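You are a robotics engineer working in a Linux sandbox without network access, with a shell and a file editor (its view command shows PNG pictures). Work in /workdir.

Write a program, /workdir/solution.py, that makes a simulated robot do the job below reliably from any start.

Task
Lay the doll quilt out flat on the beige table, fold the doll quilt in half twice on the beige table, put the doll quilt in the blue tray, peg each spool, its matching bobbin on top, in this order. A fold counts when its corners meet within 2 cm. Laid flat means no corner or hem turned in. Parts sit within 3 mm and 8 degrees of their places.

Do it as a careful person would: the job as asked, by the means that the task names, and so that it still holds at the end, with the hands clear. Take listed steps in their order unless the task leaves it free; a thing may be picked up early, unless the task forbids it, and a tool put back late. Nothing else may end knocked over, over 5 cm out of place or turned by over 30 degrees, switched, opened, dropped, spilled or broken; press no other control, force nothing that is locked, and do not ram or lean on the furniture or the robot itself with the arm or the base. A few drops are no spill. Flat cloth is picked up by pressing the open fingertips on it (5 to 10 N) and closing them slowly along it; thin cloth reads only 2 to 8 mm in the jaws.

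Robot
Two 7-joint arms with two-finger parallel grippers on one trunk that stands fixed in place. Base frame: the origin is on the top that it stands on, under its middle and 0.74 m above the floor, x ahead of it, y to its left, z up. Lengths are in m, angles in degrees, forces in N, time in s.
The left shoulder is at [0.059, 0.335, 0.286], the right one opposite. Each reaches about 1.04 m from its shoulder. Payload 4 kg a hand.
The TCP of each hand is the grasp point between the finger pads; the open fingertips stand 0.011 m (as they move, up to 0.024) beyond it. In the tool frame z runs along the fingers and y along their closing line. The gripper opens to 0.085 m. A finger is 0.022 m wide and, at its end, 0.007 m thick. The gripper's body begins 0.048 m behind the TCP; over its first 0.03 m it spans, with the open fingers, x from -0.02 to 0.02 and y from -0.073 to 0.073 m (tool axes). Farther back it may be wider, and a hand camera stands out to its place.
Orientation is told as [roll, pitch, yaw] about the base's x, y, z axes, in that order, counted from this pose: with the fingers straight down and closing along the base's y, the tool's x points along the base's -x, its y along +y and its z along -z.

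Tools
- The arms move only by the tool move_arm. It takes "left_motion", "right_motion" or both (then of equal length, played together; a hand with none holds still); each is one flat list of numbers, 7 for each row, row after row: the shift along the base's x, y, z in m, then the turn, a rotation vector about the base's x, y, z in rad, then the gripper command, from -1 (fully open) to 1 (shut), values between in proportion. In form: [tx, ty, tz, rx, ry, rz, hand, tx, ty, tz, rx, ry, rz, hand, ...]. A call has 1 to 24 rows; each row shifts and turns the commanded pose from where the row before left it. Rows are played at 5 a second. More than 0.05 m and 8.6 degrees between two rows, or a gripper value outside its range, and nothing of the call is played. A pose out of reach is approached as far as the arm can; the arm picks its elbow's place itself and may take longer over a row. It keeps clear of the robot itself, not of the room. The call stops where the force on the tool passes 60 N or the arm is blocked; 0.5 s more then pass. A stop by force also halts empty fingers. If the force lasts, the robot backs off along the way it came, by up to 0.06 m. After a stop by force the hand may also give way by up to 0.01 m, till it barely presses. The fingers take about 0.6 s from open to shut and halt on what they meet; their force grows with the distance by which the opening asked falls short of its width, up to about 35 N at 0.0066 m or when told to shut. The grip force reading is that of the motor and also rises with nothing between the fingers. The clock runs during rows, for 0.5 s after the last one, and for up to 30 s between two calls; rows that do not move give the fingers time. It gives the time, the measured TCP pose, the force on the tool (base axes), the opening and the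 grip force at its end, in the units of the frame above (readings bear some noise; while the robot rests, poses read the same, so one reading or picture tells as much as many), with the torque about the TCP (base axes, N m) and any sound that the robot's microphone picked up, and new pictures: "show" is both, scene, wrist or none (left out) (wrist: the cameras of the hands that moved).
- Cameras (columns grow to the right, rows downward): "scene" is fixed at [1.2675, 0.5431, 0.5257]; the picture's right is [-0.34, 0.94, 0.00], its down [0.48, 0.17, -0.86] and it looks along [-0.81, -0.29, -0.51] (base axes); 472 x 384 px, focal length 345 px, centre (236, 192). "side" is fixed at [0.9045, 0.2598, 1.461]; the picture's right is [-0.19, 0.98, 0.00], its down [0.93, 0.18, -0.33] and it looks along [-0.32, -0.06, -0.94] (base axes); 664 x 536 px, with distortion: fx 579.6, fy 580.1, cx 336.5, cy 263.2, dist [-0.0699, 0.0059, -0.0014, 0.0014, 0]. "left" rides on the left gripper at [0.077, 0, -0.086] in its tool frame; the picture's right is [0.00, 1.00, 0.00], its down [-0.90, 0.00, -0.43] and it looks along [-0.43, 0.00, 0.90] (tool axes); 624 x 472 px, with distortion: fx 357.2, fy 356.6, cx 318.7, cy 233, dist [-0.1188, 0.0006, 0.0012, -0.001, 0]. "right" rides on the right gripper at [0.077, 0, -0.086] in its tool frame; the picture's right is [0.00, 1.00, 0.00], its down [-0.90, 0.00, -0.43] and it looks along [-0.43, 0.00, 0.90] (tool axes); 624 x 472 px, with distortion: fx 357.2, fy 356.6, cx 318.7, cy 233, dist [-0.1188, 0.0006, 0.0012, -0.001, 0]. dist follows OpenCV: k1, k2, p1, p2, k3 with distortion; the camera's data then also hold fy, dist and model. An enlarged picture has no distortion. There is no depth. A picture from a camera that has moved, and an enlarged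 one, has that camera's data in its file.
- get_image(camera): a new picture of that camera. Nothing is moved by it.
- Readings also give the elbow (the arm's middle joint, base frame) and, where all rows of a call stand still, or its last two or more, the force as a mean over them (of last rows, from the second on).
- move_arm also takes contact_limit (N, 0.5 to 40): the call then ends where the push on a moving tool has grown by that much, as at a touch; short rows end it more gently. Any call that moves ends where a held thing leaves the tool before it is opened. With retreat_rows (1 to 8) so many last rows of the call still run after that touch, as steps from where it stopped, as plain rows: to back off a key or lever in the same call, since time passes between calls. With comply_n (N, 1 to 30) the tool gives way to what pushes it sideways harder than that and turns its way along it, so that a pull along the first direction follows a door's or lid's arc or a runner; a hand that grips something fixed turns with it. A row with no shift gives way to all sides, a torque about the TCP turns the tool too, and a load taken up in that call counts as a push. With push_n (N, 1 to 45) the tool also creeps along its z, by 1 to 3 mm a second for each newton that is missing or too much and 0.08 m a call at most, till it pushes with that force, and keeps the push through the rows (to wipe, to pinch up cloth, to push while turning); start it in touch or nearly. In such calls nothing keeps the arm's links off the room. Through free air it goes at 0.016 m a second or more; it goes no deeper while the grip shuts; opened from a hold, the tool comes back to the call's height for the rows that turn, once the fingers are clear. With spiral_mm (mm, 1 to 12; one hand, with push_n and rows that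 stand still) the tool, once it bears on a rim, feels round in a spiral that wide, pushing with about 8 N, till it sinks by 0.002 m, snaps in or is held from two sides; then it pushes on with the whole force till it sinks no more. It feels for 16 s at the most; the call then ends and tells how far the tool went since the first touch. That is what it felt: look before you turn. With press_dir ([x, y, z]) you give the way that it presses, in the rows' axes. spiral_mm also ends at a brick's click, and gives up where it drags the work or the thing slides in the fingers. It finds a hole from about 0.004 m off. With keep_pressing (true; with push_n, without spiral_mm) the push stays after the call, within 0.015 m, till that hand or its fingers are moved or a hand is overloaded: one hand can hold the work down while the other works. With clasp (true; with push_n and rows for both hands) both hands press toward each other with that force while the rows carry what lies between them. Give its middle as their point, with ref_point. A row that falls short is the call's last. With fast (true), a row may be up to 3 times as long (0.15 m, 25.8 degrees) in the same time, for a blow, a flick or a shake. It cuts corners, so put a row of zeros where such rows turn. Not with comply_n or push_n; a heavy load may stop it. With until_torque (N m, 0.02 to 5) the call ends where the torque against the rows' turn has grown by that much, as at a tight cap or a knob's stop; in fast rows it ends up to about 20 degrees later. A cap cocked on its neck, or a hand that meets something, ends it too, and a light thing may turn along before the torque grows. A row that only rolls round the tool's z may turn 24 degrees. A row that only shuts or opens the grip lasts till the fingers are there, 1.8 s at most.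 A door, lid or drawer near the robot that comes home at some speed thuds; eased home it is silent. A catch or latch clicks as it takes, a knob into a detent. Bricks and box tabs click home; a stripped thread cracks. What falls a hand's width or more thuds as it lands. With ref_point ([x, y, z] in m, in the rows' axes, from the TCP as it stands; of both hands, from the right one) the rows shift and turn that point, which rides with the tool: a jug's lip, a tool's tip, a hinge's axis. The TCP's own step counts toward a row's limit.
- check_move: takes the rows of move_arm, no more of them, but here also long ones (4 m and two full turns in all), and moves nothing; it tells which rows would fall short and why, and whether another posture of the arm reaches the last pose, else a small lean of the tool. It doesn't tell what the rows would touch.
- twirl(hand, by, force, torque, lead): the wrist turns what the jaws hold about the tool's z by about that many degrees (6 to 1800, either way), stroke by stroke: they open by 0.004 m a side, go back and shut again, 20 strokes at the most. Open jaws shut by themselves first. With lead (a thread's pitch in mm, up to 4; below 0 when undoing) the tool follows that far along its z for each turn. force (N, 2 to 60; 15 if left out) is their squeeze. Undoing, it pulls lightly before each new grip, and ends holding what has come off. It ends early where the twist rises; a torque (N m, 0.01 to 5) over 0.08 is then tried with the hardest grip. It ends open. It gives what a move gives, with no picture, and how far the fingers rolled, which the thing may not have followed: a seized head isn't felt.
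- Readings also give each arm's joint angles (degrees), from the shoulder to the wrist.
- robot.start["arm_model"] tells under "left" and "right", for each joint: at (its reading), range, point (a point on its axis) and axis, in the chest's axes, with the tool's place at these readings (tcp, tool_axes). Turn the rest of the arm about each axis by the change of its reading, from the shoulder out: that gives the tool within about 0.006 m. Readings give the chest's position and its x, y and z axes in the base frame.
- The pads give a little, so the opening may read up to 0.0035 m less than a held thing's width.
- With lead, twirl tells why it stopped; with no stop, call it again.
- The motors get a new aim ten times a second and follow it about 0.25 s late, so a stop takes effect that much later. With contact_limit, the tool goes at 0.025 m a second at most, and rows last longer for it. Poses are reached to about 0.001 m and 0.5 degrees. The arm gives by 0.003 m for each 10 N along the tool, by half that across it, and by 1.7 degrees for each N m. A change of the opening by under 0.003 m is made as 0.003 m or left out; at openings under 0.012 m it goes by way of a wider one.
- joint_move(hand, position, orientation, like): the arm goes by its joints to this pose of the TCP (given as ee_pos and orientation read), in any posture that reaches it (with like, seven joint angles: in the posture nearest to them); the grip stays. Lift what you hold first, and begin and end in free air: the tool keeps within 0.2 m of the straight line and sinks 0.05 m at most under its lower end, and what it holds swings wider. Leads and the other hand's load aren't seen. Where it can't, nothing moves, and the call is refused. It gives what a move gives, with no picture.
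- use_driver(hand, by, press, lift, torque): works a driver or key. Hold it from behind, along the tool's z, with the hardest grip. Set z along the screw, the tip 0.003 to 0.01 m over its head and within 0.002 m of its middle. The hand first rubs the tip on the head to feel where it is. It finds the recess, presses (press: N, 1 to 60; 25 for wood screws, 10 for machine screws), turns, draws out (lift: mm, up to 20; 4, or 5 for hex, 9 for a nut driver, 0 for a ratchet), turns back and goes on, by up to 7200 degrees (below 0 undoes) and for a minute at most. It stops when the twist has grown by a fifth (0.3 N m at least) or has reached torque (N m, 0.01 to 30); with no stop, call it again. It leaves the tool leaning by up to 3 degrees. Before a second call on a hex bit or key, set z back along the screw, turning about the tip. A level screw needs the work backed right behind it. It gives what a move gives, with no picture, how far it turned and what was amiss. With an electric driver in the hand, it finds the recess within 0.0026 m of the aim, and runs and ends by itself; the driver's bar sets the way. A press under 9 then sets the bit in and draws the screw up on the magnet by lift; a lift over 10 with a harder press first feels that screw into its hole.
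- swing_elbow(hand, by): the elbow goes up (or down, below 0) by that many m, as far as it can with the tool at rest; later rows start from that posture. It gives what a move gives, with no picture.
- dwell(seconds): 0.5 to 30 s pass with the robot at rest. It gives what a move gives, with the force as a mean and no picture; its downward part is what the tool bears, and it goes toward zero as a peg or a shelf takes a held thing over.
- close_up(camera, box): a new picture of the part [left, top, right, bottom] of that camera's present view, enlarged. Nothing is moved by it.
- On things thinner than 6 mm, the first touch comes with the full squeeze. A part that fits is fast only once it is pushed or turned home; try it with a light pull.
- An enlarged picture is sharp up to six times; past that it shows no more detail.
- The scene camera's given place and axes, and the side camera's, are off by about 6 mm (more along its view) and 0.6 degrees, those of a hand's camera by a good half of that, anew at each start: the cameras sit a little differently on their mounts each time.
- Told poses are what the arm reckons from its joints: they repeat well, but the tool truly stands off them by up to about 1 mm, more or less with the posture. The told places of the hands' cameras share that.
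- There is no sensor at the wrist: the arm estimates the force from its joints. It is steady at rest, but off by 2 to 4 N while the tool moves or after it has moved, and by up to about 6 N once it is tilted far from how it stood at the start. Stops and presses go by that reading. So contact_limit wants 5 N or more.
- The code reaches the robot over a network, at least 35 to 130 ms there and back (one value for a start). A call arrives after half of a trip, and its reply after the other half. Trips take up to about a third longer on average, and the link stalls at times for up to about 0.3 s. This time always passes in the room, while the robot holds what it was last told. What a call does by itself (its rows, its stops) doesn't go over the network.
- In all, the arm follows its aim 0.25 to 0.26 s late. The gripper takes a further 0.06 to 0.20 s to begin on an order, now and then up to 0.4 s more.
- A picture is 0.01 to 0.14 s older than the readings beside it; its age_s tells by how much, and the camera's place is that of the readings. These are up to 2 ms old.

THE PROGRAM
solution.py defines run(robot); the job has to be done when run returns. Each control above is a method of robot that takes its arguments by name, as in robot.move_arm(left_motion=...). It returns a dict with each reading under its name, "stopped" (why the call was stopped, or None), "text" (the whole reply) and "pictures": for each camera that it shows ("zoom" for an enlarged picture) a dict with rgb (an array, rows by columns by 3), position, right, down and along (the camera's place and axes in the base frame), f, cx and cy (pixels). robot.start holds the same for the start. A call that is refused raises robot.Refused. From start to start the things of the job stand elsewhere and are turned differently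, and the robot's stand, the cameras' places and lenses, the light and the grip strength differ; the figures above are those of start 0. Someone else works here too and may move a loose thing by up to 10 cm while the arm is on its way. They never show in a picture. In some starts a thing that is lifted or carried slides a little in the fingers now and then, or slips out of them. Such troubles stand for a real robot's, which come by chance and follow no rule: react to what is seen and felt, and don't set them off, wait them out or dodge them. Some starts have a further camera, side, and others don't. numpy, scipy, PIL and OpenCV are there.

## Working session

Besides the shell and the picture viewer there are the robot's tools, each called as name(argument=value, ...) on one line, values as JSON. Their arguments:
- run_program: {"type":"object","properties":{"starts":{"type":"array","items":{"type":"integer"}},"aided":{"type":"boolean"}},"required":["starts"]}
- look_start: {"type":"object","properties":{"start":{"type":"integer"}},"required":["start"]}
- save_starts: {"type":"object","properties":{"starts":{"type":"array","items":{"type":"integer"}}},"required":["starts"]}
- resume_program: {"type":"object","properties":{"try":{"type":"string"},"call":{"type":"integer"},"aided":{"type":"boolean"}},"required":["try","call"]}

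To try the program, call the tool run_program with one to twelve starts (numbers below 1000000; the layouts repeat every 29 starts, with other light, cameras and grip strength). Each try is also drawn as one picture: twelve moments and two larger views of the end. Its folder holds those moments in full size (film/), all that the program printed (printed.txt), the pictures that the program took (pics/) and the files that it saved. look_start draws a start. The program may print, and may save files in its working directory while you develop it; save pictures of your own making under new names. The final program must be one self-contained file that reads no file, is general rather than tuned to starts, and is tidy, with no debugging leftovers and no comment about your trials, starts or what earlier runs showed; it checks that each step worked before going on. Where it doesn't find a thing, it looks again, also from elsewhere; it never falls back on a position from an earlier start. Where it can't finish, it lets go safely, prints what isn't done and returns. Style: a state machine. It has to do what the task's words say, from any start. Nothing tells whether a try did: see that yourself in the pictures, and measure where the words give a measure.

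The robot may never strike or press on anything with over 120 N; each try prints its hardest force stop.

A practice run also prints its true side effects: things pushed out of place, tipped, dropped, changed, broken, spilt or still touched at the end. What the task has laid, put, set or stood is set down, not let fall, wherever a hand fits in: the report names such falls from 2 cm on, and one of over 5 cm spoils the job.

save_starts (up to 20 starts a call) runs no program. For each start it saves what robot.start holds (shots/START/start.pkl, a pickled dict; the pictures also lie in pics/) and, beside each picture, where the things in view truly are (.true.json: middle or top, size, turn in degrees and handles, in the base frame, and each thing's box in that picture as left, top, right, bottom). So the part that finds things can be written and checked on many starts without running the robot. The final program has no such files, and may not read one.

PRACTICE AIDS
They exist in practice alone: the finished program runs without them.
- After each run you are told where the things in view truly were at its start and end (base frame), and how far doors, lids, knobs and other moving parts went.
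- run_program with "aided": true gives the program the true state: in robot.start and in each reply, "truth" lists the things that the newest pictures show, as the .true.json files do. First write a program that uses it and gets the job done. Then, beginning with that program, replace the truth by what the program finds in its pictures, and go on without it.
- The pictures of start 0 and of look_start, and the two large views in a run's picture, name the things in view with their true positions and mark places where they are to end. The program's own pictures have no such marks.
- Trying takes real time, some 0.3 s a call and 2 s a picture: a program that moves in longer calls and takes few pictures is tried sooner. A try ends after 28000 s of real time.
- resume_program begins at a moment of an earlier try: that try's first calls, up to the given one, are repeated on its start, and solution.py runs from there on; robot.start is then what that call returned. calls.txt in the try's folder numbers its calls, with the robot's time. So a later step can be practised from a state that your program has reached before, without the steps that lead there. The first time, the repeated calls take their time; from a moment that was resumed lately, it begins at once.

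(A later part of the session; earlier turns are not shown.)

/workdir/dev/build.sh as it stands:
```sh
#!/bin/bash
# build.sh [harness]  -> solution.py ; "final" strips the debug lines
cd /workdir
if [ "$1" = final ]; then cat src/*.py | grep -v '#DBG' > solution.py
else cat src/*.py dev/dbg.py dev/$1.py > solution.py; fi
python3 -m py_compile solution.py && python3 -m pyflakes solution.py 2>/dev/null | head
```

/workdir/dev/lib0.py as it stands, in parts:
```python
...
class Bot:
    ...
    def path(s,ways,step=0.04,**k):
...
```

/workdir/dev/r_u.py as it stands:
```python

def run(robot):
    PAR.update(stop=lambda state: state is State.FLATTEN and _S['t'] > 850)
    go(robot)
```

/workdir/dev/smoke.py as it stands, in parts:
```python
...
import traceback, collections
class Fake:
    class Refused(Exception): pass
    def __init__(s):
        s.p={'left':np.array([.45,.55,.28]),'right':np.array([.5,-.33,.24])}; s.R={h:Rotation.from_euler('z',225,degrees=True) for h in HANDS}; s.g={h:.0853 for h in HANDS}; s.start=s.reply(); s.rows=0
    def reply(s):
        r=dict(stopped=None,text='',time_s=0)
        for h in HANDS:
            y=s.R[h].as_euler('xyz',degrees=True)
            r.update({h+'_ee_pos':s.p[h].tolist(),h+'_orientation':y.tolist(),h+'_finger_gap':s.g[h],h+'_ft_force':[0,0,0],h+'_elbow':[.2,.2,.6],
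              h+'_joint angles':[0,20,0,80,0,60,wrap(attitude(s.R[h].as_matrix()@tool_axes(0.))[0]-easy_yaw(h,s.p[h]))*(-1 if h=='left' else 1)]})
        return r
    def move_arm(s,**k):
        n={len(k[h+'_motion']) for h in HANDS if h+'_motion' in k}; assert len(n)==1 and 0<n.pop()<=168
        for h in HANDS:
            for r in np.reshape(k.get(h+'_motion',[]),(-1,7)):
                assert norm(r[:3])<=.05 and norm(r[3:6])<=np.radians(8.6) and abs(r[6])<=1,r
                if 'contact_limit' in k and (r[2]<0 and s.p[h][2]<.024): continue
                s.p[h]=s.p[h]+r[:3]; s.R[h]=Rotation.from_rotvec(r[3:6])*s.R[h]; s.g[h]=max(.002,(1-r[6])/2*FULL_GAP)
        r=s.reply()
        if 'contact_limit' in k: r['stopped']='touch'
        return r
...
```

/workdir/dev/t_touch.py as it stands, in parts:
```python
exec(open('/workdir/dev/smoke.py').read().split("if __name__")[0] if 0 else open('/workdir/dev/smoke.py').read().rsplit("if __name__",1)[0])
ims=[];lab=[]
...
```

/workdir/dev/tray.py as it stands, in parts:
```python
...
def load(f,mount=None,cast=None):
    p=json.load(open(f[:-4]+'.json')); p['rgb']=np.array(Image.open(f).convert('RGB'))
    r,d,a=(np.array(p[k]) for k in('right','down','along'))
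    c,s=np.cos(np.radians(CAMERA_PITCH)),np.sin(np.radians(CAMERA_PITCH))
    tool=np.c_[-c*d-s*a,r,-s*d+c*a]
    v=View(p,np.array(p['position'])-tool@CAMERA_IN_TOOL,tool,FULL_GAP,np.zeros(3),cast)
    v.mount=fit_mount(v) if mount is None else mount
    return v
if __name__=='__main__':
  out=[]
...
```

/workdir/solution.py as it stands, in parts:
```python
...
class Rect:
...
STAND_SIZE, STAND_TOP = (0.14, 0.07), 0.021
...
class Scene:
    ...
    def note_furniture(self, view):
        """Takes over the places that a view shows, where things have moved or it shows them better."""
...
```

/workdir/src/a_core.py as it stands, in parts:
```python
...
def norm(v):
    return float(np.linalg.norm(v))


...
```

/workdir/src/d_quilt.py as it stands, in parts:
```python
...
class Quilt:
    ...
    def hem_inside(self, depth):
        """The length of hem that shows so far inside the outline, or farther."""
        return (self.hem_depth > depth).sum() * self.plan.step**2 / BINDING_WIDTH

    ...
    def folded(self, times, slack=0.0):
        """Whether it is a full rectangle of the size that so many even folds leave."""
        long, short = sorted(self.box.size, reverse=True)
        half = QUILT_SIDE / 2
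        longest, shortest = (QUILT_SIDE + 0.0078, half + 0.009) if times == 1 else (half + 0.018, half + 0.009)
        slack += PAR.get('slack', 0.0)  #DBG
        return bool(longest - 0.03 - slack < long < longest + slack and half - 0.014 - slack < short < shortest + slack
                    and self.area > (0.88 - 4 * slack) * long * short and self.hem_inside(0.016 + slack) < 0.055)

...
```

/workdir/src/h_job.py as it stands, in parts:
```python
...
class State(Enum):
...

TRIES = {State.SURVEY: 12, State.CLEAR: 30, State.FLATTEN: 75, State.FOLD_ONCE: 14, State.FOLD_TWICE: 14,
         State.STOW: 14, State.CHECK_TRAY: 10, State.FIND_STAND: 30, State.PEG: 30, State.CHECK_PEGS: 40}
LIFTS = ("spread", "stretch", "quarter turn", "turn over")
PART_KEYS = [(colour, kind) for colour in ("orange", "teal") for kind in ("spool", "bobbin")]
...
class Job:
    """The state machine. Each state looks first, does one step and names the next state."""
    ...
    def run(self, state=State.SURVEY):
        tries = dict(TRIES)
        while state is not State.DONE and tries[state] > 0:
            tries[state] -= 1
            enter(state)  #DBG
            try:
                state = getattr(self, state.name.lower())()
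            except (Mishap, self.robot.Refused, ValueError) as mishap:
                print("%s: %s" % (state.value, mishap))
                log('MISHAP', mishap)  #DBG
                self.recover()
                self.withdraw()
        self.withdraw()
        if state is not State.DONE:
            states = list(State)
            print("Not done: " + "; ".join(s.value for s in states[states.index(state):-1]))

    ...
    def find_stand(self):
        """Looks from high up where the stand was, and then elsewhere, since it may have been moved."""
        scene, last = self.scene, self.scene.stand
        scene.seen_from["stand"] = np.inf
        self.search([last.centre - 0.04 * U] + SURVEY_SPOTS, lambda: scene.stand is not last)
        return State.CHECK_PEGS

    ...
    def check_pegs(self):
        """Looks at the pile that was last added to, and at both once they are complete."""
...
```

View /tmp/m.png

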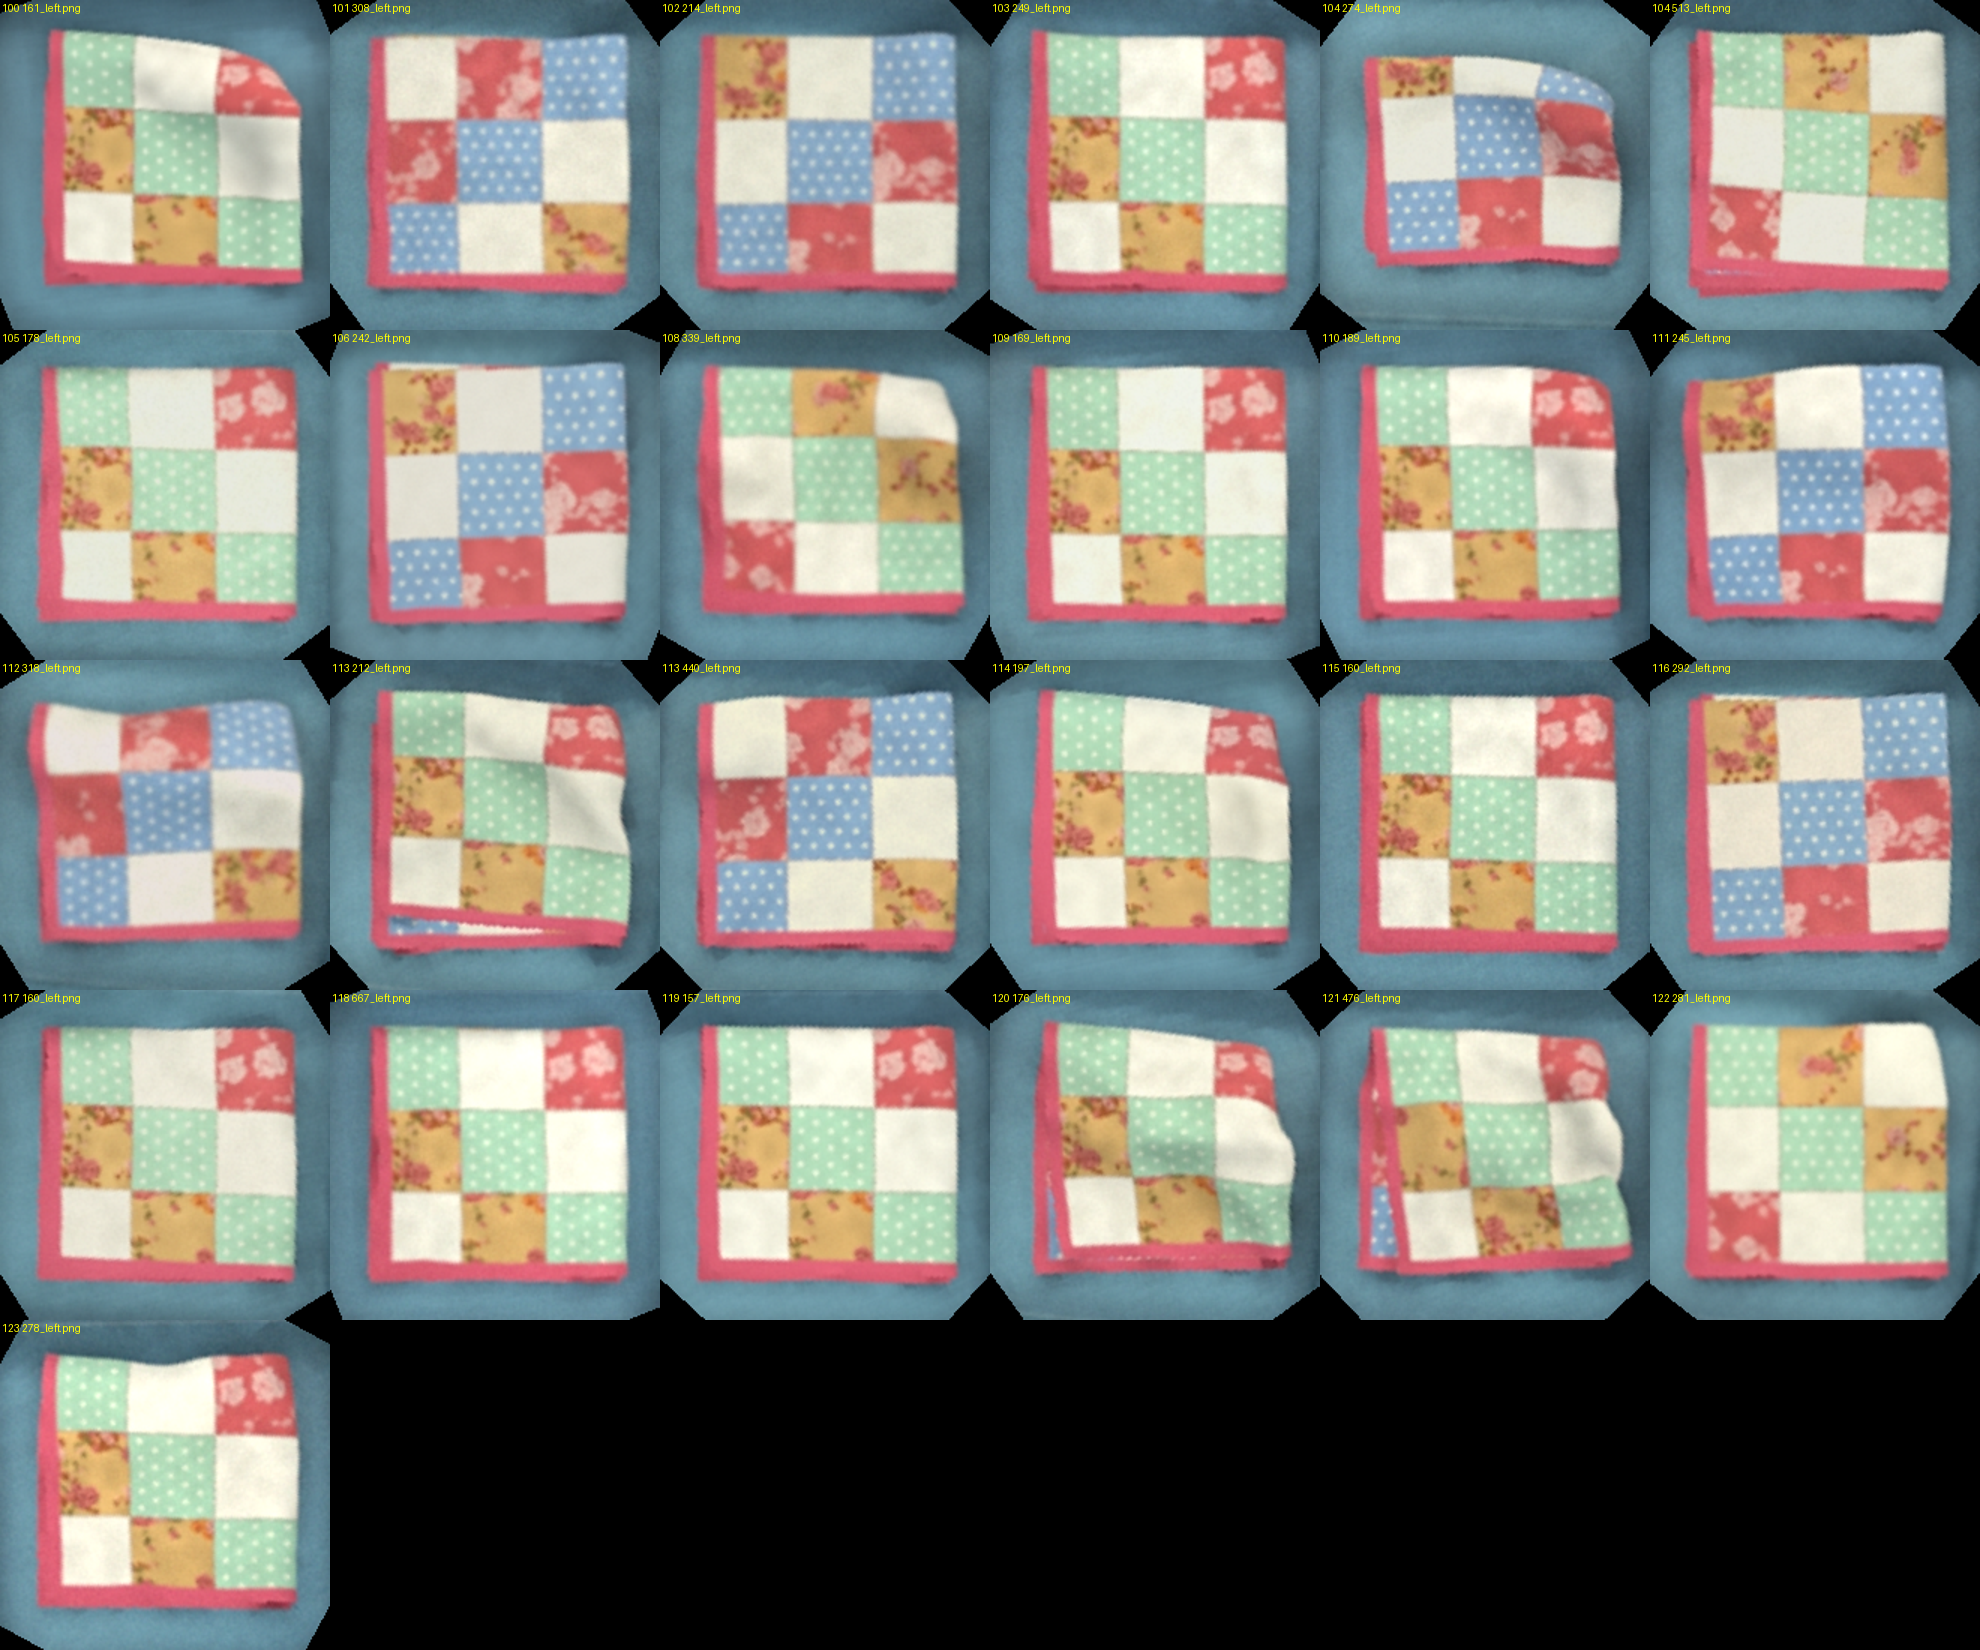

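```bash
cd /workdir; python3 - <<'E'
def rep(f,a,b):
    s=open(f).read(); assert s.count(a)==1,(a,s.count(a)); open(f,'w').write(s.replace(a,b))
rep('src/d_quilt.py','self.hem_inside(0.016 + slack) < 0.055','self.hem_inside(0.016) < 0.055')
rep('src/d_quilt.py','"""Whether it is a full rectangle of the size that so many even folds leave."""','"""Whether it is a full rectangle of the size that so many even folds leave, its hems on each other."""')
rep('src/h_job.py','''TRIES = {State.SURVEY: 12, State.CLEAR: 30, State.FLATTEN: 75, State.FOLD_ONCE: 14, State.FOLD_TWICE: 14,
         State.STOW: 14, State.CHECK_TRAY: 10, State.FIND_STAND: 30, State.PEG: 30, State.CHECK_PEGS: 40}
''','''TRIES = {State.SURVEY: 12, State.CLEAR: 30, State.FLATTEN: 120, State.FOLD_ONCE: 14, State.FOLD_TWICE: 14,
         State.STOW: 14, State.CHECK_TRAY: 10, State.FIND_STAND: 30, State.PEG: 30, State.CHECK_PEGS: 40}
TIME_LIMIT = 1340.0
''')
rep('src/h_job.py','while state is not State.DONE and tries[state] > 0:','while state is not State.DONE and tries[state] > 0 and self.arms.read["time_s"] < TIME_LIMIT:')
E
dev/build.sh final; grep -n "self.read\b" solution.py | head; grep -n "time_s" solution.py; grep -n "def check_pegs" -B42 -A20 solution.py
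cat > /tmp/t_stand.py <<'E'
import sys; sys.argv=['x']
exec(open('/workdir/dev/tray.py').read().split("if __name__")[0])
src=open('/workdir/dev/smoke.py').read(); exec(src[src.index('class Fake'):src.index('_S=dict')])
P='/workdir/runs/087_start123/pics/%s_left.png'
v0=load(P%'004'); v1=load(P%'012',v0.mount)
for centre in ([0.62,0.39],[0.721,0.404],[0.76,0.25],[0.66,0.15],[0.5,0.45],[0.8,0.33]):
    job=Job(Fake()); sc=job.scene; sc.note_furniture(v0); true=sc.stand
    sc.stand=Rect(np.array(centre),true.angle+180,STAND_SIZE); sc.seen_from['stand']=0.1
    n=[0]
    def look(h): n[0]+=1; return v0 if n[0]>1 else load(P%'009',v0.mount)
    job.eyes.look=look
    print(centre,job.find_stand(),n,sc.stand.centre.round(3),sc.stand.angle,true.centre.round(3),true.angle,list(sc.parts))
print(job.check_pegs())
sc.pegged[('orange','spool')]=0; print(job.check_pegs(),sc.pegged)
E
python3 /tmp/t_stand.py
```

```text
187:        self.read = robot.start
191:        return np.array(self.read[hand + "_ee_pos"], float)
194:        turn = Rotation.from_euler("xyz", self.read[hand + "_orientation"], degrees=True)
198:        return self.read[hand + "_finger_gap"]
201:        return self.read[hand + "_joint angles"]
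213:            self.read = self.robot.move_arm(**{h + "_motion": r.ravel().tolist() for h, r in part.items()}, **options)
215:            if self.read["stopped"]:
218:                raise Mishap(self.read["stopped"])
294:                self.read = self.robot.joint_move(hand=hand, position=p.tolist(), orientation=self.read[hand + "_orientation"],
300:        if aside > 0.25 and np.array(self.read["left_elbow"][:2]) @ V > TABLE_V[1] - 1.5 * WALL_ROOM:
1831:        while state is not State.DONE and tries[state] > 0 and self.arms.read["time_s"] < TIME_LIMIT:
2016-        self.scene.note_furniture(self.eyes.look_down("right", self.scene.tray.centre + 0.07 * U, 0.42, TABLE_YAW + 180))
2017-        quilt = self.cloth.look()
2018-        if not quilt.folded(2):
2019-            return State.FLATTEN
2020-        if not self.cloth.lined_up(quilt):
2021-            self.cloth.line_up(quilt)
2022-            return State.STOW
2023-        self.cloth.stow(quilt)
2024-        return State.CHECK_TRAY
2025-
2026-    def check_tray(self):
2027-        self.arms.park("right")
2028-        view = self.eyes.look_down("left", self.scene.tray.centre + 0.04 * V, 0.4)
2029-        self.scene.note_furniture(view)
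2030-        quilt = self.scene.quilt = find_quilt([view], self.scene.tray.centre, self.scene)
2031-        inside = quilt is not None and self.scene.tray.distance(quilt.outline).max() < -0.008
2032-        return State.FIND_STAND if inside and quilt.folded(2, slack=0.005) else State.FLATTEN
2033-
2034-    def find_stand(self):
2035-        """Looks from high up where the stand was, and then elsewhere, since it may have been moved."""
2036-        scene, last = self.scene, self.scene.stand
2037-        scene.seen_from["stand"] = np.inf
2038-        self.search([last.centre - 0.04 * U] + SURVEY_SPOTS, lambda: scene.stand is not last)
2039-        return State.CHECK_PEGS
2040-
2041-    def peg(self):
2042-        scene, parts = self.scene, self.parts
2043-        key = next(key for key in PART_KEYS if key not in scene.pegged)
2044-        self.search(SURVEY_SPOTS, lambda: key in scene.parts)
2045-        if key not in scene.parts:
2046-            raise Mishap("the %s %s doesn't show" % key)
2047-        if not scene.parts[key].upright:
2048-            parts.stand_up(key, parts.free_spot(self.cloth.area.centre))
2049-            return State.PEG
2050-        index = PART_KEYS.index(key) // 2
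2051-        parts.pick(key, peg_places(scene.stand)[index])
2052-        if parts.hold.part.upright and parts.peg(index):
2053-            scene.pegged[key] = index
2054-            return State.CHECK_PEGS
2055-        parts.set_down(parts.free_spot(self.cloth.area.centre + 0.1 * U))
2056-        return State.FIND_STAND
2057-
2058:    def check_pegs(self):
2059-        """Looks at the pile that was last added to, and at both once they are complete."""
2060-        pegged = self.scene.pegged
2061-        keys = [key for key in pegged if key[1] == "bobbin"] if len(pegged) == len(PART_KEYS) else list(pegged)[-1:]
2062-        for key in keys:
2063-            if self.parts.seated(key, pegged[key]):
2064-                continue
2065-            self.find_stand()
2066-            if not self.parts.seated(key, pegged[key]):
2067-                print("the %s %s doesn't sit on its peg" % key)
2068-                del pegged[key]
2069-        return State.DONE if len(pegged) == len(PART_KEYS) else State.PEG
2070-
2071-
2072-def run(robot):
2073-    Job(robot).run()
[0.62, 0.39] State.CHECK_PEGS [2] [0.674 0.327] 236.0 [0.674 0.327] 56.0 [('teal', 'spool'), ('orange', 'spool'), ('orange', 'bobbin'), ('teal', 'bobbin')]
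[0.721, 0.404] State.CHECK_PEGS [2] [0.674 0.327] 236.0 [0.674 0.327] 56.0 [('teal', 'spool'), ('orange', 'spool'), ('orange', 'bobbin'), ('teal', 'bobbin')]
[0.76, 0.25] State.CHECK_PEGS [2] [0.674 0.327] 236.0 [0.674 0.327] 56.0 [('teal', 'spool'), ('orange', 'spool'), ('orange', 'bobbin'), ('teal', 'bobbin')]
[0.66, 0.15] State.CHECK_PEGS [2] [0.674 0.327] 236.0 [0.674 0.327] 56.0 [('teal', 'spool'), ('orange', 'spool'), ('orange', 'bobbin'), ('teal', 'bobbin')]
[0.5, 0.45] State.CHECK_PEGS [2] [0.674 0.327] 236.0 [0.674 0.327] 56.0 [('teal', 'spool'), ('orange', 'spool'), ('orange', 'bobbin'), ('teal', 'bobbin')]
[0.8, 0.33] State.CHECK_PEGS [2] [0.674 0.327] 236.0 [0.674 0.327] 56.0 [('teal', 'spool'), ('orange', 'spool'), ('orange', 'bobbin'), ('teal', 'bobbin')]
State.PEG
the orange spool doesn't sit on its peg
State.PEG {}
```

```bash
cd /workdir; python3 -c "
import pickle; d=pickle.load(open('shots/3/start.pkl','rb')); print(d['time_s'], list(d)[:8])"; grep -n "time_s" dev/dbg.py dev/r_u.py | head -5; grep -c DBG solution.py; python3 -m pyflakes solution.py; head -32 solution.py; cp solution.py bak/final_088.py
```

```text
0.0 ['stopped', 'text', 'time_s', 'left_ee_pos', 'left_orientation', 'left_ft_force', 'left_moment', 'left_finger_gap']
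dev/dbg.py:66:        _S['t'] = r.get('time_s', _S['t'])
0
"""Lay out the doll quilt, fold it twice, put it in the tray, then peg the spools and bobbins.

Lengths are in metres and angles in degrees, in the robot's base frame. A hand's pose is its
TCP, a yaw, and a tilt: the level vector along which the fingers lean off straight down. The
hand's camera sits on the side opposite to the yaw's direction.
"""
from contextlib import suppress
from dataclasses import dataclass
from enum import Enum
from itertools import product, takewhile

import cv2
import numpy as np
from scipy import ndimage
from scipy.spatial import cKDTree
from scipy.spatial.transform import Rotation

HANDS = ("left", "right")
SHOULDER = {"left": np.array([0.06, 0.33, 0.286]), "right": np.array([0.06, -0.33, 0.286])}
PARKING = {"left": np.array([0.46, 0.53, 0.25]), "right": np.array([0.46, -0.36, 0.25])}
ROOM_BEHIND = {"left": 0.025, "right": 0.1}
UPPER_ARM, FOREARM, WRIST_TO_TCP = 0.421, 0.314, 0.309
FULL_GAP = 0.085
CAMERA_IN_TOOL = np.array([0.077, 0.0, -0.086])
CAMERA_PITCH = 25.5
FINGER_OUTLINE = np.array([[0.0081, 0.050, 0.011], [0.0081, 0.043, 0.011],
                           [-0.0115, 0.043, 0.011], [-0.0115, 0.043, -0.015]])

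# The table that carries the robot: U runs along it, V across it away from its front edge.
TABLE_YAW = 45.0
U = np.array([np.cos(np.radians(TABLE_YAW)), np.sin(np.radians(TABLE_YAW))])
V = np.array([-U[1], U[0]])
python3.13: No module named pyflakes
```

run_program(starts=[124,125,126,127,128,129,130,131,132,133,134,135])

```text
start 124: the program ran to its end; ended at 386 s after 228 calls; force stops 0; side effects: none; picture: runs/088_start124/film.png
truly, at the start (base frame, m): doll quilt middle [0.585, 0.492, 0.021], its own corners [[0.631, 0.51, 0.001], [0.637, 0.38, 0.005], [0.462, 0.483, 0.001], [0.531, 0.645, 0.002]], 29% lying open; beige table top [0.172, 0.082, 0.0], turned 45.0 degrees; basket top [0.227, -0.147, 0.004], turned 41.0 degrees; peg stand middle [0.653, 0.343, 0.042], turned 30.0 degrees; teal quilting spool middle [0.733, 0.193, 0.03], turned -8.0 degrees; teal bobbin middle [0.64, 0.072, 0.006], turned 116.0 degrees; orange quilting spool middle [0.778, 0.298, 0.03], turned 45.0 degrees; orange bobbin middle [0.787, 0.23, 0.014], turned 45.0 degrees; blue tray middle [0.227, -0.147, 0.02], turned 41.0 degrees
truly, at the end (base frame, m): doll quilt middle [0.232, -0.144, 0.006], its own corners [[0.117, -0.13, 0.005], [0.13, -0.131, 0.015], [0.122, -0.132, 0.005], [0.121, -0.141, 0.005]], 26% lying open; beige table top [0.172, 0.082, 0.0], turned 45.0 degrees; basket top [0.227, -0.147, 0.004], turned 41.0 degrees; peg stand middle [0.653, 0.343, 0.042], turned 29.0 degrees; teal quilting spool middle [0.683, 0.36, 0.043], turned 6.0 degrees; teal bobbin middle [0.683, 0.36, 0.071], turned 117.0 degrees; orange quilting spool middle [0.623, 0.328, 0.043], turned 46.0 degrees; orange bobbin middle [0.623, 0.327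, 0.071], turned 52.0 degrees; blue tray middle [0.227, -0.147, 0.02], turned 41.0 degrees
peg the spools and bobbins: the teal bobbin isn't under the hand

start 125: the program ran to its end; ended at 438 s after 255 calls; force stops 0; side effects: none; picture: runs/088_start125/film.png
truly, at the start (base frame, m): doll quilt middle [0.567, 0.51, 0.017], its own corners [[0.605, 0.537, 0.001], [0.624, 0.43, 0.001], [0.422, 0.529, 0.001], [0.551, 0.659, 0.002]], 27% lying open; beige table top [0.172, 0.082, 0.0], turned 45.0 degrees; basket top [0.211, -0.131, 0.004], turned 77.0 degrees; peg stand middle [0.634, 0.337, 0.042], turned 59.0 degrees; teal quilting spool middle [0.751, 0.199, 0.03], turned 72.0 degrees; teal bobbin middle [0.732, 0.279, 0.014], turned 52.0 degrees; orange quilting spool middle [0.778, 0.296, 0.03], turned 48.0 degrees; orange bobbin middle [0.79, 0.229, 0.014], turned 48.0 degrees; blue tray middle [0.211, -0.131, 0.02], turned 77.0 degrees
truly, at the end (base frame, m): doll quilt middle [0.216, -0.124, 0.008], its own corners [[0.12, -0.184, 0.006], [0.125, -0.176, 0.009], [0.122, -0.183, 0.005], [0.124, -0.187, 0.006]], 26% lying open; beige table top [0.172, 0.082, 0.0], turned 45.0 degrees; basket top [0.211, -0.131, 0.004], turned 77.0 degrees; peg stand middle [0.634, 0.337, 0.042], turned 59.0 degrees; teal quilting spool middle [0.652, 0.366, 0.043], turned 105.0 degrees; teal bobbin middle [0.652, 0.366, 0.071], turned 59.0 degrees; orange quilting spool middle [0.616, 0.308, 0.043], turned 67.0 degrees; orange bobbin middle [0.616, 0.308, 0.071], turned 31.0 degrees; blue tray middle [0.211, -0.131, 0.02], turned 77.0 degrees

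start 126: the program ran to its end; ended at 1354 s after 700 calls; force stops 0; side effects: none; picture: runs/088_start126/film.png
truly, at the start (base frame, m): doll quilt middle [0.511, 0.469, 0.02], its own corners [[0.557, 0.476, 0.001], [0.53, 0.386, 0.001], [0.4, 0.525, 0.001], [0.517, 0.623, 0.002]], 26% lying open; beige table top [0.172, 0.082, 0.0], turned 45.0 degrees; basket top [0.199, -0.154, 0.004], turned 40.0 degrees; peg stand middle [0.635, 0.337, 0.042], turned 38.0 degrees; teal quilting spool middle [0.738, 0.18, 0.03], turned 142.0 degrees; teal bobbin middle [0.718, 0.247, 0.014], turned 46.0 degrees; orange quilting spool middle [0.774, 0.284, 0.03], turned 40.0 degrees; orange bobbin middle [0.777, 0.215, 0.014], turned 40.0 degrees; blue tray middle [0.199, -0.154, 0.02], turned 40.0 degrees
truly, at the end (base frame, m): doll quilt middle [0.401, 0.198, 0.004], its own corners [[0.629, 0.224, 0.001], [0.398, 0.405, 0.001], [0.189, 0.168, 0.001], [0.41, -0.026, 0.007]], 85% lying open; beige table top [0.172, 0.082, 0.0], turned 45.0 degrees; basket top [0.199, -0.154, 0.004], turned 40.0 degrees; peg stand middle [0.635, 0.337, 0.042], turned 38.0 degrees; teal quilting spool middle [0.738, 0.18, 0.03], turned 142.0 degrees; teal bobbin middle [0.718, 0.247, 0.014], turned 46.0 degrees; orange quilting spool middle [0.774, 0.284, 0.03], turned 40.0 degrees; orange bobbin middle [0.777, 0.215, 0.014], turned 40.0 degrees; blue tray middle [0.199, -0.154, 0.02], turned 40.0 degrees
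lay the quilt out flat: stopped in row 3 (left hand): the held thing left the tool; the commanded pose is now the measured one
lay the quilt out flat: stopped in row 3 (right hand): the held thing left the tool; the commanded pose is now the measured one
Not done: lay the quilt out flat; fold the quilt in half; fold the quilt in half again; put the quilt in the tray; see that the quilt lies folded in the tray; find the peg stand afresh; peg the spools and bobbins; see that the spools and bobbins sit on their pegs

start 127: the program ran to its end; ended at 939 s after 537 calls; force stops 0; side effects: none; picture: runs/088_start127/film.png
truly, at the start (base frame, m): doll quilt middle [0.497, 0.504, 0.02], its own corners [[0.552, 0.491, 0.001], [0.49, 0.424, 0.001], [0.424, 0.609, 0.001], [0.573, 0.637, 0.003]], 29% lying open; beige table top [0.172, 0.082, 0.0], turned 45.0 degrees; basket top [0.238, -0.13, 0.004], turned 66.0 degrees; peg stand middle [0.672, 0.348, 0.042], turned 30.0 degrees; teal quilting spool middle [0.513, 0.243, 0.022], turned -133.0 degrees; teal bobbin middle [0.888, 0.345, 0.006], turned 36.0 degrees; orange quilting spool middle [0.779, 0.289, 0.03], turned 45.0 degrees; orange bobbin middle [0.787, 0.221, 0.014], turned 45.0 degrees; blue tray middle [0.238, -0.13, 0.02], turned 66.0 degrees
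truly, at the end (base frame, m): doll quilt middle [0.241, -0.129, 0.01], its own corners [[0.143, -0.173, 0.013], [0.145, -0.173, 0.011], [0.141, -0.17, 0.005], [0.153, -0.174, 0.012]], 25% lying open; beige table top [0.172, 0.082, 0.0], turned 45.0 degrees; basket top [0.238, -0.13, 0.004], turned 66.0 degrees; peg stand middle [0.672, 0.348, 0.042], turned 31.0 degrees; teal quilting spool middle [0.702, 0.366, 0.043], turned -119.0 degrees; teal bobbin middle [0.701, 0.366, 0.071], turned 39.0 degrees; orange quilting spool middle [0.643, 0.331, 0.043], turned 48.0 degrees; orange bobbin middle [0.643, 0.331, 0.071], turned 53.0 degrees; blue tray middle [0.238, -0.13, 0.02], turned 66.0 degrees
lay the quilt out flat: the left hand has no cloth
lay the quilt out flat: stopped in row 3 (left hand): the held thing left the tool; the commanded pose is now the measured one

start 128: the program ran to its end; ended at 376 s after 228 calls; force stops 0; side effects: none; picture: runs/088_start128/film.png
truly, at the start (base frame, m): doll quilt middle [0.541, 0.455, 0.018], its own corners [[0.588, 0.464, 0.001], [0.579, 0.374, 0.001], [0.405, 0.494, 0.001], [0.566, 0.604, 0.001]], 26% lying open; beige table top [0.172, 0.082, 0.0], turned 45.0 degrees; basket top [0.211, -0.12, 0.004], turned 29.0 degrees; peg stand middle [0.692, 0.341, 0.042], turned 56.0 degrees; teal quilting spool middle [0.718, 0.194, 0.03], turned -154.0 degrees; teal bobbin middle [0.899, 0.252, 0.006], turned -33.0 degrees; orange quilting spool middle [0.779, 0.289, 0.03], turned 45.0 degrees; orange bobbin middle [0.787, 0.221, 0.014], turned 45.0 degrees; blue tray middle [0.211, -0.12, 0.02], turned 29.0 degrees
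truly, at the end (base frame, m): doll quilt middle [0.217, -0.121, 0.006], its own corners [[0.106, -0.085, 0.007], [0.118, -0.089, 0.01], [0.11, -0.083, 0.005], [0.108, -0.09, 0.006]], 27% lying open; beige table top [0.172, 0.082, 0.0], turned 45.0 degrees; basket top [0.211, -0.12, 0.004], turned 29.0 degrees; peg stand middle [0.69, 0.34, 0.042], turned 55.0 degrees; teal quilting spool middle [0.71, 0.367, 0.043], turned -129.0 degrees; teal bobbin middle [0.71, 0.367, 0.071], turned 11.0 degrees; orange quilting spool middle [0.671, 0.311, 0.043], turned 55.0 degrees; orange bobbin middle [0.671, 0.312, 0.071], turned 44.0 degrees; blue tray middle [0.211, -0.12, 0.02], turned 29.0 degrees

start 129: the program ran to its end; ended at 793 s after 459 calls; force stops 0; side effects: none; picture: runs/088_start129/film.png
truly, at the start (base frame, m): doll quilt middle [0.503, 0.514, 0.017], its own corners [[0.537, 0.526, 0.001], [0.531, 0.442, 0.001], [0.372, 0.6, 0.001], [0.54, 0.656, 0.001]], 28% lying open; beige table top [0.172, 0.082, 0.0], turned 45.0 degrees; basket top [0.206, -0.147, 0.004], turned 24.0 degrees; peg stand middle [0.668, 0.347, 0.042], turned 54.0 degrees; teal quilting spool middle [0.77, 0.444, 0.022], turned -152.0 degrees; teal bobbin middle [0.769, 0.169, 0.014], turned 176.0 degrees; orange quilting spool middle [0.779, 0.284, 0.03], turned 45.0 degrees; orange bobbin middle [0.787, 0.217, 0.014], turned 45.0 degrees; blue tray middle [0.206, -0.147, 0.02], turned 24.0 degrees
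truly, at the end (base frame, m): doll quilt middle [0.211, -0.145, 0.007], its own corners [[0.106, -0.1, 0.006], [0.106, -0.103, 0.009], [0.11, -0.101, 0.009], [0.111, -0.102, 0.005]], 27% lying open; beige table top [0.172, 0.082, 0.0], turned 45.0 degrees; basket top [0.206, -0.147, 0.004], turned 24.0 degrees; peg stand middle [0.667, 0.346, 0.042], turned 53.0 degrees; teal quilting spool middle [0.688, 0.373, 0.043], turned -139.0 degrees; teal bobbin middle [0.688, 0.373, 0.071], turned -168.0 degrees; orange quilting spool middle [0.647, 0.319, 0.043], turned 53.0 degrees; orange bobbin middle [0.646, 0.319, 0.071], turned 53.0 degrees; blue tray middle [0.206, -0.147, 0.02], turned 24.0 degrees

start 130: the program ran to its end; ended at 1347 s after 711 calls; force stops 1, the hardest at 65 N; side effects: none; picture: runs/088_start130/film.png
truly, at the start (base frame, m): doll quilt middle [0.559, 0.443, 0.014], its own corners [[0.596, 0.449, 0.005], [0.581, 0.383, 0.0], [0.456, 0.534, 0.002], [0.597, 0.6, 0.002]], 33% lying open; beige table top [0.172, 0.082, 0.0], turned 45.0 degrees; basket top [0.21, -0.179, 0.004], turned 38.0 degrees; peg stand middle [0.679, 0.375, 0.042], turned 44.0 degrees; teal quilting spool middle [0.794, 0.43, 0.022], turned -116.0 degrees; teal bobbin middle [0.518, 0.189, 0.006], turned 177.0 degrees; orange quilting spool middle [0.782, 0.286, 0.03], turned 41.0 degrees; orange bobbin middle [0.786, 0.218, 0.014], turned 41.0 degrees; blue tray middle [0.21, -0.179, 0.02], turned 38.0 degrees
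truly, at the end (base frame, m): doll quilt middle [0.399, 0.187, 0.004], its own corners [[0.381, -0.041, 0.005], [0.214, 0.185, 0.023], [0.425, 0.401, 0.001], [0.621, 0.184, 0.001]], 84% lying open; beige table top [0.172, 0.082, 0.0], turned 45.0 degrees; basket top [0.21, -0.179, 0.004], turned 38.0 degrees; peg stand middle [0.679, 0.375, 0.042], turned 44.0 degrees; teal quilting spool middle [0.794, 0.43, 0.022], turned -116.0 degrees; teal bobbin middle [0.72, 0.24, 0.014], turned -175.0 degrees; orange quilting spool middle [0.782, 0.286, 0.03], turned 41.0 degrees; orange bobbin middle [0.786, 0.218, 0.014], turned 41.0 degrees; blue tray middle [0.21, -0.179, 0.02], turned 38.0 degrees
lay the quilt out flat: stopped in row 3 (left hand): the held thing left the tool; the commanded pose is now the measured one
lay the quilt out flat: stopped in row 3 (left hand): the held thing left the tool; the commanded pose is now the measured one
lay the quilt out flat: stopped in row 3 (right hand): the held thing left the tool; the commanded pose is now the measured one
Not done: lay the quilt out flat; fold the quilt in half; fold the quilt in half again; put the quilt in the tray; see that the quilt lies folded in the tray; find the peg stand afresh; peg the spools and bobbins; see that the spools and bobbins sit on their pegs

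start 131: the program ran to its end; ended at 387 s after 225 calls; force stops 0; side effects: none; picture: runs/088_start131/film.png
truly, at the start (base frame, m): doll quilt middle [0.578, 0.502, 0.02], its own corners [[0.608, 0.521, 0.002], [0.643, 0.465, 0.001], [0.44, 0.515, 0.001], [0.516, 0.639, 0.001]], 25% lying open; beige table top [0.172, 0.082, 0.0], turned 45.0 degrees; basket top [0.184, -0.154, 0.004], turned 44.0 degrees; peg stand middle [0.693, 0.372, 0.042], turned 47.0 degrees; teal quilting spool middle [0.735, 0.264, 0.03], turned -43.0 degrees; teal bobbin middle [0.672, 0.091, 0.006], turned -157.0 degrees; orange quilting spool middle [0.789, 0.29, 0.03], turned 49.0 degrees; orange bobbin middle [0.802, 0.223, 0.014], turned 49.0 degrees; blue tray middle [0.184, -0.154, 0.02], turned 44.0 degrees
truly, at the end (base frame, m): doll quilt middle [0.187, -0.152, 0.006], its own corners [[0.072, -0.145, 0.01], [0.083, -0.143, 0.009], [0.074, -0.144, 0.005], [0.075, -0.151, 0.007]], 26% lying open; beige table top [0.172, 0.082, 0.0], turned 45.0 degrees; basket top [0.184, -0.154, 0.004], turned 44.0 degrees; peg stand middle [0.689, 0.372, 0.042], turned 46.0 degrees; teal quilting spool middle [0.712, 0.397, 0.043], turned -30.0 degrees; teal bobbin middle [0.712, 0.396, 0.071], turned -133.0 degrees; orange quilting spool middle [0.665, 0.348, 0.043], turned 53.0 degrees; orange bobbin middle [0.665, 0.348, 0.071], turned 60.0 degrees; blue tray middle [0.184, -0.154, 0.02], turned 44.0 degrees

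start 132: the program ran to its end; ended at 362 s after 211 calls; force stops 0; side effects: none; picture: runs/088_start132/film.png
truly, at the start (base frame, m): doll quilt middle [0.526, 0.501, 0.019], its own corners [[0.588, 0.483, 0.001], [0.531, 0.417, 0.001], [0.411, 0.535, 0.001], [0.577, 0.657, 0.002]], 28% lying open; beige table top [0.172, 0.082, 0.0], turned 45.0 degrees; basket top [0.217, -0.188, 0.004], turned 62.0 degrees; peg stand middle [0.675, 0.341, 0.042], turned 30.0 degrees; teal quilting spool middle [0.908, 0.259, 0.022], turned -46.0 degrees; teal bobbin middle [0.707, 0.24, 0.014], turned 112.0 degrees; orange quilting spool middle [0.779, 0.289, 0.03], turned 45.0 degrees; orange bobbin middle [0.787, 0.221, 0.014], turned 45.0 degrees; blue tray middle [0.217, -0.188, 0.02], turned 62.0 degrees
truly, at the end (base frame, m): doll quilt middle [0.221, -0.183, 0.006], its own corners [[0.112, -0.216, 0.007], [0.122, -0.21, 0.015], [0.109, -0.21, 0.005], [0.117, -0.216, 0.006]], 27% lying open; beige table top [0.172, 0.082, 0.0], turned 45.0 degrees; basket top [0.217, -0.188, 0.004], turned 62.0 degrees; peg stand middle [0.673, 0.34, 0.042], turned 31.0 degrees; teal quilting spool middle [0.702, 0.357, 0.043], turned -18.0 degrees; teal bobbin middle [0.702, 0.357, 0.071], turned 102.0 degrees; orange quilting spool middle [0.644, 0.322, 0.043], turned 48.0 degrees; orange bobbin middle [0.644, 0.323, 0.071], turned 55.0 degrees; blue tray middle [0.217, -0.188, 0.02], turned 62.0 degrees
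peg the spools and bobbins: the orange bobbin isn't under the hand

start 133: the program ran to its end; ended at 382 s after 209 calls; force stops 0; side effects: none; picture: runs/088_start133/film.png
truly, at the start (base frame, m): doll quilt middle [0.531, 0.441, 0.021], its own corners [[0.564, 0.469, 0.008], [0.583, 0.39, 0.001], [0.405, 0.432, 0.001], [0.477, 0.582, 0.002]], 27% lying open; beige table top [0.172, 0.082, 0.0], turned 45.0 degrees; basket top [0.28, -0.155, 0.004], turned 55.0 degrees; peg stand middle [0.651, 0.338, 0.042], turned 48.0 degrees; teal quilting spool middle [0.759, 0.405, 0.022], turned 143.0 degrees; teal bobbin middle [0.883, 0.343, 0.006], turned -127.0 degrees; orange quilting spool middle [0.779, 0.289, 0.03], turned 45.0 degrees; orange bobbin middle [0.787, 0.221, 0.014], turned 45.0 degrees; blue tray middle [0.28, -0.155, 0.02], turned 55.0 degrees
truly, at the end (base frame, m): doll quilt middle [0.287, -0.154, 0.009], its own corners [[0.175, -0.174, 0.009], [0.186, -0.171, 0.011], [0.178, -0.173, 0.005], [0.18, -0.178, 0.008]], 25% lying open; beige table top [0.172, 0.082, 0.0], turned 45.0 degrees; basket top [0.28, -0.155, 0.004], turned 55.0 degrees; peg stand middle [0.652, 0.326, 0.042], turned 48.0 degrees; teal quilting spool middle [0.675, 0.351, 0.043], turned 150.0 degrees; teal bobbin middle [0.675, 0.351, 0.071], turned -140.0 degrees; orange quilting spool middle [0.63, 0.3, 0.043], turned 46.0 degrees; orange bobbin middle [0.629, 0.301, 0.071], turned 53.0 degrees; blue tray middle [0.28, -0.155, 0.02], turned 55.0 degrees

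start 134: the program ran to its end; ended at 463 s after 262 calls; force stops 0; side effects: none; picture: runs/088_start134/film.png
truly, at the start (base frame, m): doll quilt middle [0.553, 0.446, 0.021], its own corners [[0.593, 0.469, 0.001], [0.584, 0.377, 0.001], [0.448, 0.509, 0.003], [0.599, 0.592, 0.002]], 29% lying open; beige table top [0.172, 0.082, 0.0], turned 45.0 degrees; basket top [0.236, -0.192, 0.004], turned 39.0 degrees; peg stand middle [0.682, 0.361, 0.042], turned 35.0 degrees; teal quilting spool middle [0.782, 0.363, 0.013], turned -161.0 degrees; teal bobbin middle [0.755, 0.162, 0.014], turned -110.0 degrees; orange quilting spool middle [0.782, 0.283, 0.03], turned 40.0 degrees; orange bobbin middle [0.784, 0.215, 0.014], turned 40.0 degrees; blue tray middle [0.236, -0.192, 0.02], turned 39.0 degrees
truly, at the end (base frame, m): doll quilt middle [0.242, -0.191, 0.006], its own corners [[0.128, -0.173, 0.006], [0.138, -0.176, 0.01], [0.131, -0.173, 0.005], [0.131, -0.179, 0.006]], 26% lying open; beige table top [0.172, 0.082, 0.0], turned 45.0 degrees; basket top [0.236, -0.192, 0.004], turned 39.0 degrees; peg stand middle [0.674, 0.357, 0.042], turned 33.0 degrees; teal quilting spool middle [0.703, 0.375, 0.043], turned 150.0 degrees; teal bobbin middle [0.703, 0.376, 0.071], turned -74.0 degrees; orange quilting spool middle [0.646, 0.338, 0.043], turned 42.0 degrees; orange bobbin middle [0.646, 0.338, 0.071], turned 48.0 degrees; blue tray middle [0.236, -0.192, 0.02], turned 39.0 degrees
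peg the spools and bobbins: the teal bobbin isn't in the hand

start 135: the program ran to its end; ended at 520 s after 306 calls; force stops 0; side effects: none; picture: runs/088_start135/film.png
truly, at the start (base frame, m): doll quilt middle [0.564, 0.483, 0.022], its own corners [[0.585, 0.515, 0.008], [0.611, 0.437, 0.001], [0.432, 0.476, 0.001], [0.515, 0.624, 0.002]], 28% lying open; beige table top [0.172, 0.082, 0.0], turned 45.0 degrees; basket top [0.238, -0.158, 0.004], turned 69.0 degrees; peg stand middle [0.709, 0.351, 0.042], turned 44.0 degrees; teal quilting spool middle [0.756, 0.195, 0.03], turned -47.0 degrees; teal bobbin middle [0.713, 0.258, 0.014], turned 24.0 degrees; orange quilting spool middle [0.792, 0.298, 0.03], turned 46.0 degrees; orange bobbin middle [0.802, 0.23, 0.014], turned 46.0 degrees; blue tray middle [0.238, -0.158, 0.02], turned 69.0 degrees
truly, at the end (base frame, m): doll quilt middle [0.242, -0.148, 0.01], its own corners [[0.142, -0.181, 0.005], [0.142, -0.18, 0.006], [0.142, -0.189, 0.007], [0.144, -0.193, 0.012]], 25% lying open; beige table top [0.172, 0.082, 0.0], turned 45.0 degrees; basket top [0.238, -0.158, 0.004], turned 69.0 degrees; peg stand middle [0.709, 0.351, 0.042], turned 45.0 degrees; teal quilting spool middle [0.733, 0.374, 0.043], turned -33.0 degrees; teal bobbin middle [0.733, 0.375, 0.071], turned 34.0 degrees; orange quilting spool middle [0.685, 0.326, 0.043], turned 48.0 degrees; orange bobbin middle [0.684, 0.327, 0.071], turned 42.0 degrees; blue tray middle [0.238, -0.158, 0.02], turned 69.0 degrees
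```

```bash
cd /workdir; python3 - <<'E'
import numpy as np, itertools
C={124:[[0.117,-0.13,0.005],[0.13,-0.131,0.015],[0.122,-0.132,0.005],[0.121,-0.141,0.005]],
125:[[0.12,-0.184,0.006],[0.125,-0.176,0.009],[0.122,-0.183,0.005],[0.124,-0.187,0.006]],
127:[[0.143,-0.173,0.013],[0.145,-0.173,0.011],[0.141,-0.17,0.005],[0.153,-0.174,0.012]],
128:[[0.106,-0.085,0.007],[0.118,-0.089,0.01],[0.11,-0.083,0.005],[0.108,-0.09,0.006]],
129:[[0.106,-0.1,0.006],[0.106,-0.103,0.009],[0.11,-0.101,0.009],[0.111,-0.102,0.005]],
131:[[0.072,-0.145,0.01],[0.083,-0.143,0.009],[0.074,-0.144,0.005],[0.075,-0.151,0.007]],
132:[[0.112,-0.216,0.007],[0.122,-0.21,0.015],[0.109,-0.21,0.005],[0.117,-0.216,0.006]],
133:[[0.175,-0.174,0.009],[0.186,-0.171,0.011],[0.178,-0.173,0.005],[0.18,-0.178,0.008]],
134:[[0.128,-0.173,0.006],[0.138,-0.176,0.01],[0.131,-0.173,0.005],[0.131,-0.179,0.006]],
135:[[0.142,-0.181,0.005],[0.142,-0.18,0.006],[0.142,-0.189,0.007],[0.144,-0.193,0.012]]}
for k,c in C.items(): print(k,round(1e3*max(np.linalg.norm(np.subtract(a,b)) for a,b in itertools.combinations(c,2)),1))
from PIL import Image, ImageDraw
import glob,os,json
for s in (126,130):
    fs=sorted(glob.glob(f'runs/088_start{s}/pics/*_right.png'),key=lambda f:int(os.path.basename(f).split('_')[0]))
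    sel=[f for f in fs[1:] if json.load(open(f[:-4]+'.json'))['position'][2]>0.45]
    W,H=220,200; cols=9
    m=Image.new('RGB',(W*cols,H*((len(sel)+cols-1)//cols)))
    for i,f in enumerate(sel):
        im=Image.open(f).convert('RGB').crop((140,10,492,330)).resize((W,H),Image.LANCZOS)
        ImageDraw.Draw(im).text((5,5),os.path.basename(f)[:4],fill='red'); m.paste(im,(i%cols*W,i//cols*H))
    m.save(f'/tmp/m{s}.png')
E
```

```text
124 16.8
125 11.4
127 14.5
128 13.0
129 6.5
131 11.5
132 16.4
133 11.6
134 11.2
135 14.5
```

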